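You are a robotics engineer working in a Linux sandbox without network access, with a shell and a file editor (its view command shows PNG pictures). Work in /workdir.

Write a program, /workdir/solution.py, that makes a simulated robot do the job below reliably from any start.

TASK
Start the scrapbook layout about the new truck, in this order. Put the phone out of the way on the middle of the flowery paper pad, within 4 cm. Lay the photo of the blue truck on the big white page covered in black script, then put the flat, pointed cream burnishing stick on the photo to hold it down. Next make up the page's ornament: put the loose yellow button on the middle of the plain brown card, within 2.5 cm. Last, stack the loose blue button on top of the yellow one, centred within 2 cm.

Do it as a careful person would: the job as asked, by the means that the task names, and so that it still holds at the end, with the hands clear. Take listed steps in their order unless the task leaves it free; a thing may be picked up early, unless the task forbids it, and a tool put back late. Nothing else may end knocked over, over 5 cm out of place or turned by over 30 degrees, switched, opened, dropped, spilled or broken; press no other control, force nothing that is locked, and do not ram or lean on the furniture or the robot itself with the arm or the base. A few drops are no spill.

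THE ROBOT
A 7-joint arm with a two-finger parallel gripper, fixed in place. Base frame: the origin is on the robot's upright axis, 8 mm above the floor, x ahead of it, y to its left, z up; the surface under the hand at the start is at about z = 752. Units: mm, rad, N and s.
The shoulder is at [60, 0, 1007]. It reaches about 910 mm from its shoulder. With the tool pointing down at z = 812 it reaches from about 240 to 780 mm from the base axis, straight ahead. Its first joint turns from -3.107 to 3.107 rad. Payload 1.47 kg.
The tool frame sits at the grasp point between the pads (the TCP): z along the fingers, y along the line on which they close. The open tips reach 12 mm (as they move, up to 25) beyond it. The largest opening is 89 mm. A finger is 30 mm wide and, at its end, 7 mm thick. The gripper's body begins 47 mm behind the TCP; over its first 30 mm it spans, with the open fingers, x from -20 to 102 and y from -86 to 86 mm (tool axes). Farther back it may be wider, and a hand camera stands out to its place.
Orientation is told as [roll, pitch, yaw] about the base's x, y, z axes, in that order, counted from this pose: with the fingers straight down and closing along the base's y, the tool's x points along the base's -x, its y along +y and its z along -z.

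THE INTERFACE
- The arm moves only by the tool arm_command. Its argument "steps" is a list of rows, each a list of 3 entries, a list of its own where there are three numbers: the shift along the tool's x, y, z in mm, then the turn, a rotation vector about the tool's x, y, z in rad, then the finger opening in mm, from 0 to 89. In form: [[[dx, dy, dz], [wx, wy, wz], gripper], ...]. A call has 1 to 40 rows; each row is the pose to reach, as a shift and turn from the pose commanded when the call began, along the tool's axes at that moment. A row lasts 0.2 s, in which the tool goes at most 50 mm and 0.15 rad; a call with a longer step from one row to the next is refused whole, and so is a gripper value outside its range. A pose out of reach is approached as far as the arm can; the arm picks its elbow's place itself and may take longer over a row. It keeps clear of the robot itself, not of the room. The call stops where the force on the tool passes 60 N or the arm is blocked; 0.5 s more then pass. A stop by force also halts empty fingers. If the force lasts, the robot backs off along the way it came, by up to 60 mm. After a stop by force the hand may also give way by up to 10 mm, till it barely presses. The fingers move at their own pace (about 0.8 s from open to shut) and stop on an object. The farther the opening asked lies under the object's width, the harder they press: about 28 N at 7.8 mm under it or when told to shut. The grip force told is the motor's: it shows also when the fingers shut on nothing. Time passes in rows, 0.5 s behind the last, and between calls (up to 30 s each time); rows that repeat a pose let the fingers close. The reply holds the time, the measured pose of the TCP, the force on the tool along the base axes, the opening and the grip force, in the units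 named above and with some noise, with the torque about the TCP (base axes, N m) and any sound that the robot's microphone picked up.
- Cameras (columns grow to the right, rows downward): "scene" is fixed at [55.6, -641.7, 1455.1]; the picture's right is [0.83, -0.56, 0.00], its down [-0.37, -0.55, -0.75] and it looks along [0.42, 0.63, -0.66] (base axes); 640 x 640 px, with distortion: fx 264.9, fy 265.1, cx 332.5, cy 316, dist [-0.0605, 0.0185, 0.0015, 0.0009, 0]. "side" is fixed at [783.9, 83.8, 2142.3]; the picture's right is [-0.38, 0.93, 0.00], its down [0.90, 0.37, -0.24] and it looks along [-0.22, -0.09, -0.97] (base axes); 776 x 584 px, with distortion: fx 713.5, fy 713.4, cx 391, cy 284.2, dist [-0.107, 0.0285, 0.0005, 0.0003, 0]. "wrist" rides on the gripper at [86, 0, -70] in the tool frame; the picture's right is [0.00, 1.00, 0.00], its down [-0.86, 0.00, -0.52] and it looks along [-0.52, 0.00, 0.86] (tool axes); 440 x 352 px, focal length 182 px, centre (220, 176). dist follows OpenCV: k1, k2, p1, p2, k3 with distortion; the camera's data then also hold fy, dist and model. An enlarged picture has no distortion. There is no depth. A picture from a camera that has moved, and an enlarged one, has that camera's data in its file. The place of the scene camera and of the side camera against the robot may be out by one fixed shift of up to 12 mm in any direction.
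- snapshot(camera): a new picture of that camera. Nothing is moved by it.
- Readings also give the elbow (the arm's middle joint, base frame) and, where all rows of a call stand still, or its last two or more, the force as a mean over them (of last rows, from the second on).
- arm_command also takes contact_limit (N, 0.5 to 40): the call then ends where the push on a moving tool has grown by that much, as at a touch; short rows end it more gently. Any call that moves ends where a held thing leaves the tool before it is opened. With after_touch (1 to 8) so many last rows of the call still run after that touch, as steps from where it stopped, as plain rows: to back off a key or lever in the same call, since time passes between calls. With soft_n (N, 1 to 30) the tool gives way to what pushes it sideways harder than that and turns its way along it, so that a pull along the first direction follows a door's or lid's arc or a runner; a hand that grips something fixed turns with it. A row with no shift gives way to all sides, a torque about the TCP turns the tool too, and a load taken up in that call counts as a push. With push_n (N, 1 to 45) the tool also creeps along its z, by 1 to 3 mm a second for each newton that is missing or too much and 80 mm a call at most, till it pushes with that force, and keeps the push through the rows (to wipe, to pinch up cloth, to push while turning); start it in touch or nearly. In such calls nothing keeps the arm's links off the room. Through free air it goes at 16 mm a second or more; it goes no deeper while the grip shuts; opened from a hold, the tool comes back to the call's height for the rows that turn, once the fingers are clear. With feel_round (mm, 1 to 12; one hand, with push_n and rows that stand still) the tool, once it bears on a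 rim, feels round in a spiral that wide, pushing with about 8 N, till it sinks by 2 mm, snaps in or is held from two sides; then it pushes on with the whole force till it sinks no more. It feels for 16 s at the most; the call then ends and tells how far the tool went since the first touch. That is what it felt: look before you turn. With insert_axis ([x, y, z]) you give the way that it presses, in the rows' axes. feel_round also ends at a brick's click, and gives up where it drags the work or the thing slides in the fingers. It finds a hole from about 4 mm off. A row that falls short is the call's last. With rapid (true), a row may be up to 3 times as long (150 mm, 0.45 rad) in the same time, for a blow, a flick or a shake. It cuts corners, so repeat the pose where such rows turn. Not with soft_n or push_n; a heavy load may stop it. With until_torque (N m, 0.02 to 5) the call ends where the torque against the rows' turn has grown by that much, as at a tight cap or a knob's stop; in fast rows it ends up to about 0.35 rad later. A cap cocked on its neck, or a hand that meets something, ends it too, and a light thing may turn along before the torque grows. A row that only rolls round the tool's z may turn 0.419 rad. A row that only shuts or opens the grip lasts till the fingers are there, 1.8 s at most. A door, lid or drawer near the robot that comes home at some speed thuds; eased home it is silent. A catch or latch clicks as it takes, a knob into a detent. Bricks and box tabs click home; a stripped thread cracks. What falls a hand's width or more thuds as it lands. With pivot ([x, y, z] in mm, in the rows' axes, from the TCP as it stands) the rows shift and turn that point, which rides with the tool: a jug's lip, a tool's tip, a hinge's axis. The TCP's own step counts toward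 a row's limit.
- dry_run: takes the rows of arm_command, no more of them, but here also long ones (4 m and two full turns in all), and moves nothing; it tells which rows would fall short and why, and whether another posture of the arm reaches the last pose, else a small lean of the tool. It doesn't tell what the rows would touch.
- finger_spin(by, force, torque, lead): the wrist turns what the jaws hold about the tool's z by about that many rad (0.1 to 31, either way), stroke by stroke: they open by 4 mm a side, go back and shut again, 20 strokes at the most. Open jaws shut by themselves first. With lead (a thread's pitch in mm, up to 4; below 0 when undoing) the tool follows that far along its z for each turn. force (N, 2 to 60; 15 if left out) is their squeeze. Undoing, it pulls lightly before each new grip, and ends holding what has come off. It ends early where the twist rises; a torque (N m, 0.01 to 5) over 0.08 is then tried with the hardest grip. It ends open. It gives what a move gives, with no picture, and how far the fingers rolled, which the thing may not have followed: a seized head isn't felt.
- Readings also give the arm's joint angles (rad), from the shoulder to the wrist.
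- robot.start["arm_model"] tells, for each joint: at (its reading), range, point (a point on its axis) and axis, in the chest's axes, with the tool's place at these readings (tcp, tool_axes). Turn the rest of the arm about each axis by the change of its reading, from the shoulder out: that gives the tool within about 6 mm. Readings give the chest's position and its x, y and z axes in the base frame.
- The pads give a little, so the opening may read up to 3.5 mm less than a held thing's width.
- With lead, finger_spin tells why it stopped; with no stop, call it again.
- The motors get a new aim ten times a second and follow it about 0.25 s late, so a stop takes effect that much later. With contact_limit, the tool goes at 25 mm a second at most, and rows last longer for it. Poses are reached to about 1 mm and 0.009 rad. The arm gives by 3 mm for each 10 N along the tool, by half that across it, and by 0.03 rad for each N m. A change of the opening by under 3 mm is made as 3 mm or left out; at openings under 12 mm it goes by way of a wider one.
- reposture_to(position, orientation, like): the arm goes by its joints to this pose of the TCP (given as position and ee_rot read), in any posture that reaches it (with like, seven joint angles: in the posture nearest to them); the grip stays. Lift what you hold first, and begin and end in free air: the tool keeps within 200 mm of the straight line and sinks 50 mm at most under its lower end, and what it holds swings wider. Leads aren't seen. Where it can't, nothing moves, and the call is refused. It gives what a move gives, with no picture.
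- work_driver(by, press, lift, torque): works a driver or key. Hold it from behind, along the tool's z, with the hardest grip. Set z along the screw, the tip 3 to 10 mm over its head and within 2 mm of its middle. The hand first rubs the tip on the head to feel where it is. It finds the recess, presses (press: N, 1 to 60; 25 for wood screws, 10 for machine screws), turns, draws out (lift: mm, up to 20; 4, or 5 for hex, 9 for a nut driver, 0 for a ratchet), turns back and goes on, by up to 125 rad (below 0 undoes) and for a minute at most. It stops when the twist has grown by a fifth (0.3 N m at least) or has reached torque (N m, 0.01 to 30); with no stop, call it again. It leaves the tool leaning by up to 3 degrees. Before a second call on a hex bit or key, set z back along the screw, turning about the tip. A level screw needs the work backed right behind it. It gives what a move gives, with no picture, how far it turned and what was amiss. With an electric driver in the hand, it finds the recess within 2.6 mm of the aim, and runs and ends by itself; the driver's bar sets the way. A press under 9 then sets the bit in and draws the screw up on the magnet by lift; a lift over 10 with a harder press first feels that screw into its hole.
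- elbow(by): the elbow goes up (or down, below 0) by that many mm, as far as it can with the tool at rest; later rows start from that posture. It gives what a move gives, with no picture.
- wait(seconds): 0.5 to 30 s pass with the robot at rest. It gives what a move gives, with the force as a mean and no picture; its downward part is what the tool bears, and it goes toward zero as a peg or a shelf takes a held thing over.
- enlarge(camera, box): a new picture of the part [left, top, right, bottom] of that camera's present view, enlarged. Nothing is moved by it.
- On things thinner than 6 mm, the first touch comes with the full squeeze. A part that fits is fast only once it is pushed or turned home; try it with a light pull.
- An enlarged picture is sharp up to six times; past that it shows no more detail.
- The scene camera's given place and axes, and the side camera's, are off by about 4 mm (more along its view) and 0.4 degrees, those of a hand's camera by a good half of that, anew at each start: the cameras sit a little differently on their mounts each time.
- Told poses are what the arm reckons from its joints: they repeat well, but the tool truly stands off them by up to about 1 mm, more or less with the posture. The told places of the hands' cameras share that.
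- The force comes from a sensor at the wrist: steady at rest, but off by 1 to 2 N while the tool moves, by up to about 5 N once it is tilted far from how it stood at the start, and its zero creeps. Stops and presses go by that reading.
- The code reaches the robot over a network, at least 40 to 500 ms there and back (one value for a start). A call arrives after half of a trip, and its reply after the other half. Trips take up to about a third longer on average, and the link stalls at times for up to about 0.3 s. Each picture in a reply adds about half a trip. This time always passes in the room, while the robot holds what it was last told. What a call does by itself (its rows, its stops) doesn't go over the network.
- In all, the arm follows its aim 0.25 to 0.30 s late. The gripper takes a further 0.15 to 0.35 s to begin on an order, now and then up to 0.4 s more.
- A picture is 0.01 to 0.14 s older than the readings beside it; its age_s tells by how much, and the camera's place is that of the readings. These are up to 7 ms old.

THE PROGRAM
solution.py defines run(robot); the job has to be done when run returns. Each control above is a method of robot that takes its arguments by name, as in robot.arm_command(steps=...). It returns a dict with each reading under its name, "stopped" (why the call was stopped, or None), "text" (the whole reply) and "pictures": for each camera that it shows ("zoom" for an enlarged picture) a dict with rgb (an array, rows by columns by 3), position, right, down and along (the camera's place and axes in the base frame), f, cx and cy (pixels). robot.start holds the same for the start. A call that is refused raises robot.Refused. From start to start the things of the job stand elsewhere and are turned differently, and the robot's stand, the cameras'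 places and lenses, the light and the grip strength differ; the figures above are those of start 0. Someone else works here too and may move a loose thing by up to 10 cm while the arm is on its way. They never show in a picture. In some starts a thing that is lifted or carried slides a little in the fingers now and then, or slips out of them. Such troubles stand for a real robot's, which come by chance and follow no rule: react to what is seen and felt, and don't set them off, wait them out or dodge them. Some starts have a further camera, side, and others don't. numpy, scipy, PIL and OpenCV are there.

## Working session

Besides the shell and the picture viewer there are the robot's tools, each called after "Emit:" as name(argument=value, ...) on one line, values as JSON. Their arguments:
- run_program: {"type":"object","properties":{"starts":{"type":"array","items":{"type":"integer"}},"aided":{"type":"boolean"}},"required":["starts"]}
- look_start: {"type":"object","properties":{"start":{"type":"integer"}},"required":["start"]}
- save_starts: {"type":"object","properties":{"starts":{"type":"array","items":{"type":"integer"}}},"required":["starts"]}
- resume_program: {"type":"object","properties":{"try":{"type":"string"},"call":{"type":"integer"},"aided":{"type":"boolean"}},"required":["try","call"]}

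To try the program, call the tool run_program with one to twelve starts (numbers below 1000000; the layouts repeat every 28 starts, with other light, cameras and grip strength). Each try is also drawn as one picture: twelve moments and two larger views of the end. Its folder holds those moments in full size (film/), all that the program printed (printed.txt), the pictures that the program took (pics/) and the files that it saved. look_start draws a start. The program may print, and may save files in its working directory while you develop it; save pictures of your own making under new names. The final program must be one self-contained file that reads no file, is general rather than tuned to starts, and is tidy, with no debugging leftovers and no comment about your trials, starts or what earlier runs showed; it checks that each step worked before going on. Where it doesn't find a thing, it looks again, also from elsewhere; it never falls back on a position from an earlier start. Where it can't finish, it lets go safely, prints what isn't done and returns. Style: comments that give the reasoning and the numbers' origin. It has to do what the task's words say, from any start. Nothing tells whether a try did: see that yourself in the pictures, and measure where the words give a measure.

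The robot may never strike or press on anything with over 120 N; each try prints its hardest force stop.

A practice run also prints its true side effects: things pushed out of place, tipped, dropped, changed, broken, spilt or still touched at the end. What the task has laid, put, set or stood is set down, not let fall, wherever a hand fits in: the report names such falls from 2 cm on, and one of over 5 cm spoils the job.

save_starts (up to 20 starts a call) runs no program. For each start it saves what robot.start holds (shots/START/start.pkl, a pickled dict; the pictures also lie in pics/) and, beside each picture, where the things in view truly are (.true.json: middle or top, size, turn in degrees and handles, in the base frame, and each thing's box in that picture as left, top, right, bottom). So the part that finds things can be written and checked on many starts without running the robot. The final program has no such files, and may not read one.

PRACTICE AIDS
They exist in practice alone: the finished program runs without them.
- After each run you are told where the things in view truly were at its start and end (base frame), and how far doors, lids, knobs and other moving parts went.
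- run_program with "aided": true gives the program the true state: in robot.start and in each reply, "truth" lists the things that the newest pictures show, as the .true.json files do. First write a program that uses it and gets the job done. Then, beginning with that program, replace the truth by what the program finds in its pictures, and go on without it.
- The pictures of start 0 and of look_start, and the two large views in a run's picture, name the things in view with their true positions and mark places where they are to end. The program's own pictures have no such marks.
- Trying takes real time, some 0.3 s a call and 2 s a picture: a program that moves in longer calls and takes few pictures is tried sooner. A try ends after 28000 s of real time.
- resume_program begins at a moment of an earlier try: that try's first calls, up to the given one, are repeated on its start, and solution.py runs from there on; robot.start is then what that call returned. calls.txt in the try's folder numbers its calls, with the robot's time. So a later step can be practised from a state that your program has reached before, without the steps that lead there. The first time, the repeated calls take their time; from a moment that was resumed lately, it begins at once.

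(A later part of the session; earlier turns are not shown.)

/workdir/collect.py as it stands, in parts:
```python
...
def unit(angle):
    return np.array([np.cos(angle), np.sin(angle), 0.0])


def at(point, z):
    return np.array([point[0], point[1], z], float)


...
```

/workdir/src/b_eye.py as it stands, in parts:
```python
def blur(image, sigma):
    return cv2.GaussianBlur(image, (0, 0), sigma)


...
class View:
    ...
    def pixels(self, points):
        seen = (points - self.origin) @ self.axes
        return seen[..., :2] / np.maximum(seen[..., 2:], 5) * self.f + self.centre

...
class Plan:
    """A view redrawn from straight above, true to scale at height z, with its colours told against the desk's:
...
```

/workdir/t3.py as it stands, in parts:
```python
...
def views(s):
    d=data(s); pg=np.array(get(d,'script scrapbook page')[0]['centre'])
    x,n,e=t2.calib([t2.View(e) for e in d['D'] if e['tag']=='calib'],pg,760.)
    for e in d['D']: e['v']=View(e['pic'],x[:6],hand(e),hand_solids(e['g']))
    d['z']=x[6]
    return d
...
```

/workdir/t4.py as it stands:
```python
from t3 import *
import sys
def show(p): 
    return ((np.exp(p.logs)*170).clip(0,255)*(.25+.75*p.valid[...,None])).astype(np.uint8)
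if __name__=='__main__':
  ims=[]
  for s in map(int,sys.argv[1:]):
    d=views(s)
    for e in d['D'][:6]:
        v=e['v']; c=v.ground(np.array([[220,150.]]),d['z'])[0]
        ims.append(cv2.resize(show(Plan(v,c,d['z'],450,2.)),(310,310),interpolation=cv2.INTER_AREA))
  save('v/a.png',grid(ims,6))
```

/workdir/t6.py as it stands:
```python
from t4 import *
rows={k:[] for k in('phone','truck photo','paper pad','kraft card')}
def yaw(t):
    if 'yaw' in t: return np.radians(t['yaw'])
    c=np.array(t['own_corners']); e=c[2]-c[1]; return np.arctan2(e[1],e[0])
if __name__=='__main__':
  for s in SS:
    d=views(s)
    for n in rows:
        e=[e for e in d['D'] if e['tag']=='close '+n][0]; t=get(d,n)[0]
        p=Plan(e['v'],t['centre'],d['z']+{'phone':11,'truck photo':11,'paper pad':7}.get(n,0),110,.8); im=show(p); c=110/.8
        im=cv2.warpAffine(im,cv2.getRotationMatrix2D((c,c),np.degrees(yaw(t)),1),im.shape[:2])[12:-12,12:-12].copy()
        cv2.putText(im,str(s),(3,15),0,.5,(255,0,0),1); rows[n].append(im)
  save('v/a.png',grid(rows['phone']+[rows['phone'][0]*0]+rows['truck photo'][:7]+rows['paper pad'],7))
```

View /workdir/v/a.png

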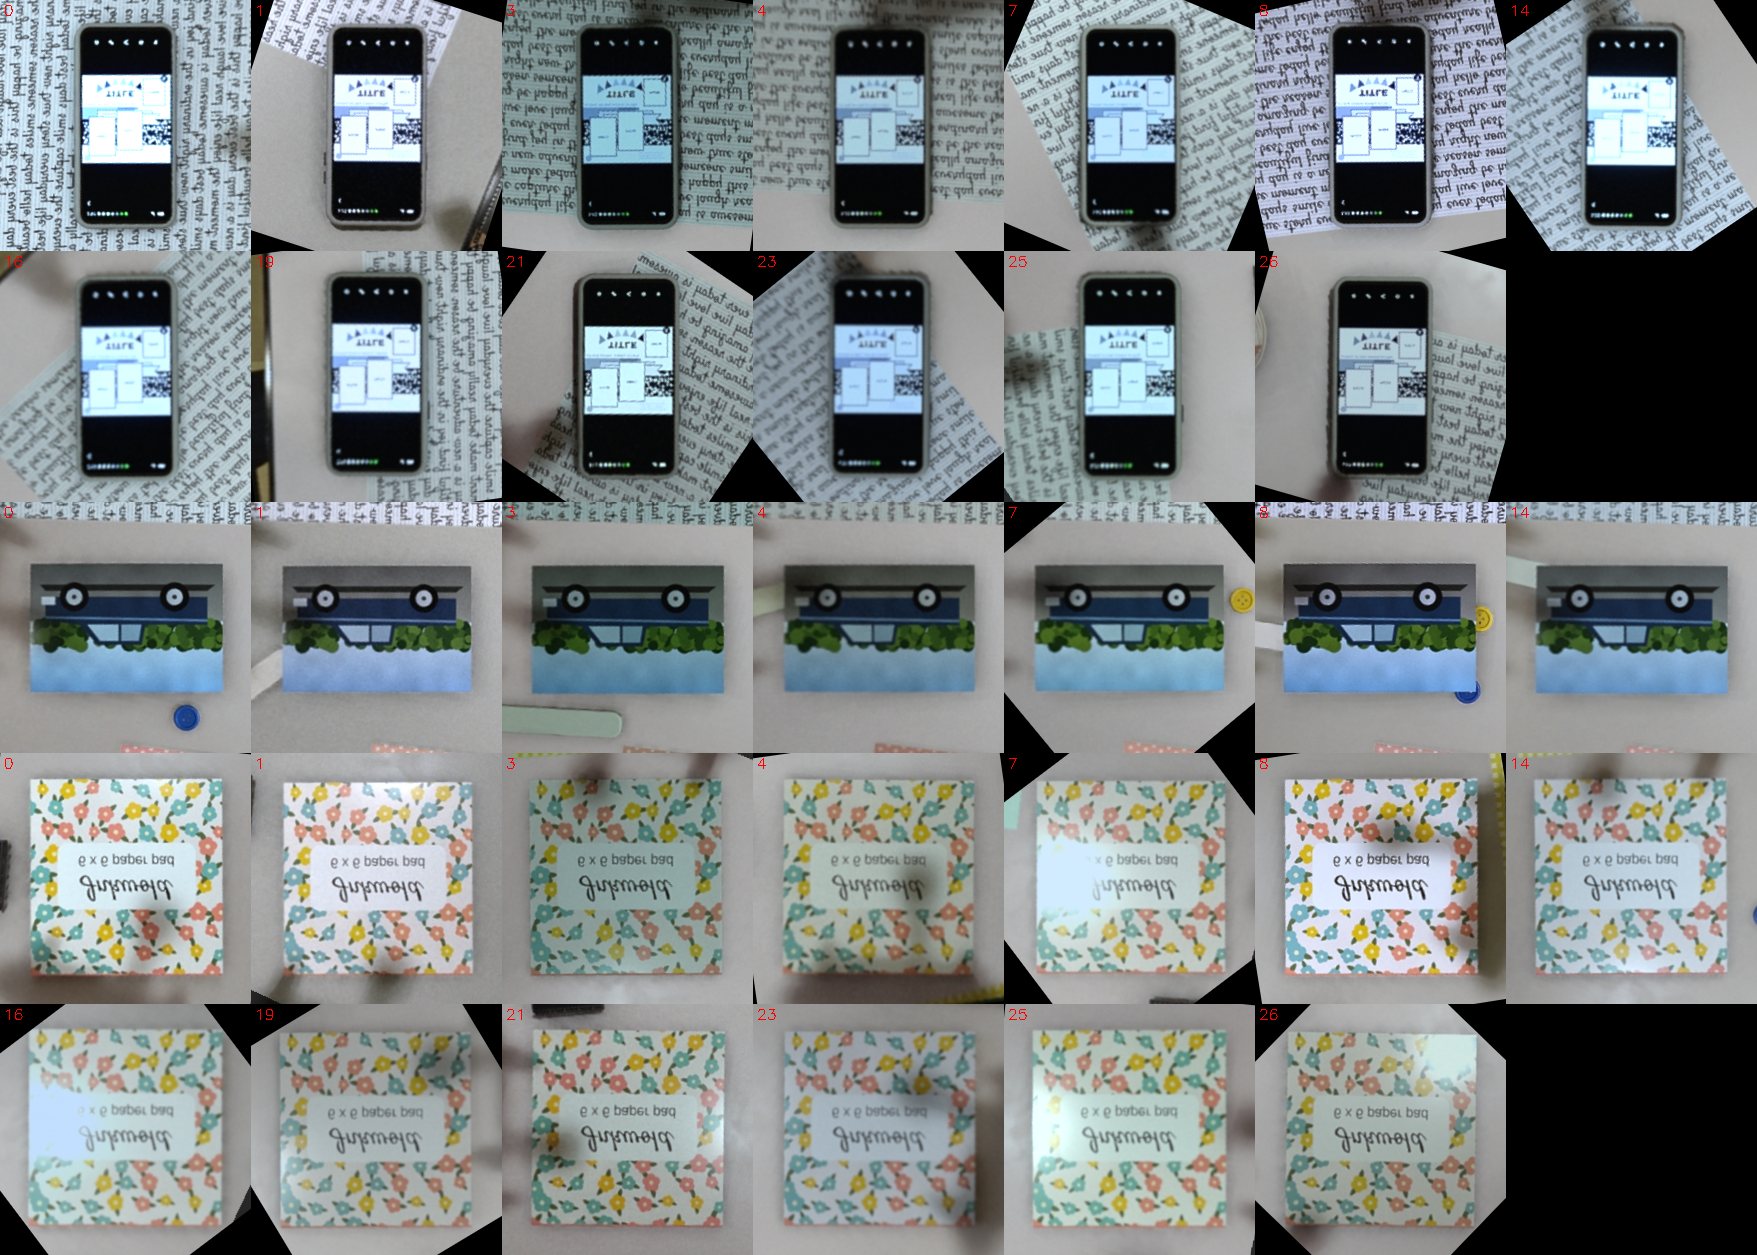

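```bash
cd /workdir && cat > t7.py <<'EOF'
from t6 import *
import collections
R=collections.defaultdict(list)
Z={'phone':[('end',-30,30,40,55,11),('scr',-30,30,-30,30,11)],'truck photo':[('sky',-70,70,25,48,11),('leaf',20,70,2,14,11),('truck',-30,30,-20,-6,11),('road',-70,70,-48,-38,11)],
'paper pad':[('fl',-70,70,35,70,7)],'kraft card':[('c',-30,30,-30,30,0)],'paper burnisher':[('s',-30,30,-6,6,6)],'button':[('b',-5,5,-5,5,4)],'script scrapbook page':[('p',-140,140,-140,140,0)]}
for s in SS:
    d=views(s)
    for e in d['D']:
        k='survey' if e['tag']=='survey' else 'near'
        for n,zs in Z.items():
            for t in get(d,n):
                for zn,a,b,c,f,h in zs:
                    u,v=np.meshgrid(np.linspace(a,b,15),np.linspace(c,f,15)); y=yaw(t)
                    P=at(t['centre'],d['z']+h)+u[...,None]*unit(y)+v[...,None]*unit(y+np.pi/2)
                    uv=e['v'].pixels(P).astype(np.float32)
                    if cv2.remap(e['v'].clear,uv,None,cv2.INTER_NEAREST).mean()<.95: continue
                    p=Plan(e['v'],t['centre'],d['z']+h,220 if zn=='p' else 120,2.)
                    ij=((P-p.corner)[...,:2]/2).astype(np.float32); g=lambda m:cv2.remap(m,ij,None,cv2.INTER_LINEAR)
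                    rough=blur(abs(p.light-blur(p.light,2.5)),3); cr=blur(np.hypot(p.red-blur(p.red,4),p.blue-blur(p.blue,4)),3)
                    x=[np.median(g(m)) for m in(p.light,p.red,p.blue,rough,cr)]
                    R[(zn+('Y' if x[2]<0 else 'B')*(zn=='b'),k)].append(x)
for k in sorted(R):
    a=np.array(R[k]); print(k,len(a),*[f"{n} {np.round(np.percentile(a[:,i],[0,5,50,95,100]),2)}" for i,n in enumerate(['L','R','B','ro','cr'])])
EOF
python t7.py
```

```text
('bB', 'near') 51 L [-1.65 -1.49 -1.05 -0.46 -0.06] R [-1.03 -0.87 -0.63 -0.39 -0.29] B [0.33 0.41 0.7  0.82 0.89] ro [0.16 0.2  0.26 0.32 0.42] cr [0.23 0.26 0.38 0.47 0.48]
('bB', 'survey') 44 L [-1.29 -1.24 -0.95  0.01  0.23] R [-0.86 -0.77 -0.37 -0.13 -0.04] B [0.13 0.24 0.6  0.8  0.83] ro [0.06 0.08 0.21 0.27 0.34] cr [0.06 0.11 0.25 0.36 0.37]
('bY', 'near') 50 L [-1.68 -1.01 -0.65 -0.44 -0.31] R [0.   0.01 0.08 0.15 0.32] B [-2.63 -2.07 -1.57 -1.17 -0.83] ro [0.09 0.11 0.15 0.21 0.23] cr [0.33 0.46 0.61 0.8  0.93]
('bY', 'survey') 45 L [-0.85 -0.73 -0.47 -0.03  0.13] R [-0.05 -0.01  0.07  0.13  0.13] B [-2.   -1.79 -1.02 -0.32 -0.13] ro [0.04 0.04 0.1  0.18 0.25] cr [0.05 0.11 0.37 0.59 0.69]
('c', 'near') 28 L [-0.69 -0.66 -0.48 -0.28 -0.19] R [0.07 0.09 0.16 0.22 0.23] B [-0.46 -0.45 -0.34 -0.25 -0.23] ro [0.01 0.01 0.01 0.02 0.02] cr [0.01 0.01 0.01 0.02 0.03]
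('c', 'survey') 46 L [-1.12 -0.76 -0.51 -0.27 -0.21] R [0.05 0.08 0.17 0.24 0.26] B [-0.65 -0.54 -0.34 -0.22 -0.2 ] ro [0.01 0.01 0.01 0.02 0.02] cr [0.01 0.01 0.02 0.03 0.04]
('end', 'near') 53 L [-3.53 -3.44 -3.13 -2.8  -2.7 ] R [-0.35 -0.33 -0.16 -0.05 -0.03] B [-0.04  0.06  0.27  0.44  0.47] ro [0.14 0.14 0.18 0.2  0.23] cr [0.06 0.08 0.11 0.13 0.14]
('end', 'survey') 46 L [-3.35 -3.34 -3.04 -2.71 -2.69] R [-0.43 -0.33 -0.18 -0.04 -0.03] B [0.05 0.09 0.34 0.58 0.76] ro [0.15 0.17 0.21 0.25 0.27] cr [0.07 0.08 0.12 0.16 0.2 ]
('fl', 'near') 14 L [-0.32 -0.23  0.01  0.14  0.18] R [-0.12 -0.09 -0.04 -0.    0.01] B [-0.1  -0.07 -0.02  0.05  0.05] ro [0.12 0.12 0.14 0.19 0.2 ] cr [0.12 0.12 0.15 0.21 0.22]
('fl', 'survey') 27 L [-0.23 -0.22  0.03  0.32  0.34] R [-0.09 -0.08 -0.04  0.01  0.02] B [-0.09 -0.08 -0.03  0.04  0.08] ro [0.05 0.06 0.08 0.12 0.13] cr [0.05 0.06 0.08 0.12 0.14]
('leaf', 'near') 42 L [-2.51 -2.43 -1.37 -1.11 -0.99] R [-0.66 -0.54 -0.46 -0.31 -0.17] B [-1.22 -1.2  -0.89 -0.62 -0.49] ro [0.13 0.16 0.25 0.3  0.31] cr [0.15 0.21 0.37 0.47 0.47]
('leaf', 'survey') 54 L [-1.6  -1.51 -1.23 -1.02 -0.96] R [-0.55 -0.53 -0.49 -0.43 -0.4 ] B [-1.21 -1.09 -0.86 -0.63 -0.43] ro [0.11 0.15 0.2  0.25 0.29] cr [0.19 0.25 0.33 0.4  0.45]
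('p', 'survey') 14 L [-0.33 -0.25 -0.09  0.07  0.09] R [-0.13 -0.13 -0.08 -0.05 -0.05] B [-0.   -0.    0.02  0.13  0.14] ro [0.07 0.07 0.1  0.19 0.2 ] cr [0.   0.01 0.01 0.03 0.03]
('road', 'near') 21 L [-1.99 -1.91 -0.88 -0.7  -0.67] R [-0.14 -0.1  -0.05  0.05  0.12] B [-0.22 -0.09 -0.05  0.02  0.05] ro [0.12 0.14 0.18 0.21 0.22] cr [0.02 0.02 0.03 0.06 0.07]
('road', 'survey') 49 L [-1.18 -1.08 -0.8  -0.57 -0.44] R [-0.13 -0.12 -0.06 -0.01 -0.01] B [-0.08 -0.07 -0.02  0.05  0.06] ro [0.07 0.08 0.13 0.2  0.22] cr [0.02 0.02 0.03 0.05 0.07]
('s', 'near') 40 L [-0.74 -0.44 -0.06  0.19  0.25] R [-0.14 -0.12 -0.06  0.    0.01] B [-0.19 -0.13 -0.06 -0.    0.04] ro [0.02 0.03 0.06 0.09 0.14] cr [0.01 0.01 0.03 0.05 0.05]
('s', 'survey') 47 L [-0.81 -0.29 -0.05  0.17  0.21] R [-0.12 -0.1  -0.06  0.    0.03] B [-0.23 -0.11 -0.06  0.02  0.04] ro [0.01 0.01 0.04 0.07 0.12] cr [0.01 0.01 0.02 0.03 0.04]
('scr', 'near') 48 L [-0.02  0.05  0.29  0.69  0.75] R [-0.36 -0.33 -0.21 -0.14 -0.12] B [0.01 0.09 0.14 0.24 0.25] ro [0.14 0.15 0.24 0.31 0.36] cr [0.03 0.04 0.07 0.1  0.13]
('scr', 'survey') 48 L [0.04 0.09 0.3  0.65 0.69] R [-0.31 -0.29 -0.2  -0.14 -0.13] B [0.05 0.11 0.17 0.26 0.27] ro [0.06 0.07 0.11 0.18 0.21] cr [0.02 0.02 0.04 0.06 0.07]
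('sky', 'near') 26 L [-1.37 -1.16 -0.21 -0.05 -0.03] R [-0.42 -0.39 -0.3  -0.24 -0.21] B [0.05 0.14 0.19 0.26 0.28] ro [0.02 0.02 0.03 0.09 0.1 ] cr [0.06 0.07 0.09 0.1  0.11]
('sky', 'survey') 52 L [-0.41 -0.37 -0.17  0.06  0.07] R [-0.37 -0.35 -0.3  -0.25 -0.25] B [0.15 0.16 0.2  0.27 0.28] ro [0.02 0.02 0.03 0.06 0.08] cr [0.04 0.05 0.07 0.08 0.09]
('truck', 'near') 38 L [-2.48 -2.23 -1.54 -1.33 -1.22] R [-0.66 -0.64 -0.45 -0.14 -0.04] B [-0.04  0.08  0.45  0.52  0.54] ro [0.07 0.15 0.24 0.27 0.28] cr [0.05 0.08 0.18 0.21 0.23]
('truck', 'survey') 52 L [-1.79 -1.72 -1.45 -1.25 -1.18] R [-0.61 -0.55 -0.46 -0.35 -0.31] B [0.32 0.35 0.44 0.52 0.56] ro [0.13 0.13 0.19 0.24 0.25] cr [0.1  0.13 0.16 0.19 0.19]
```

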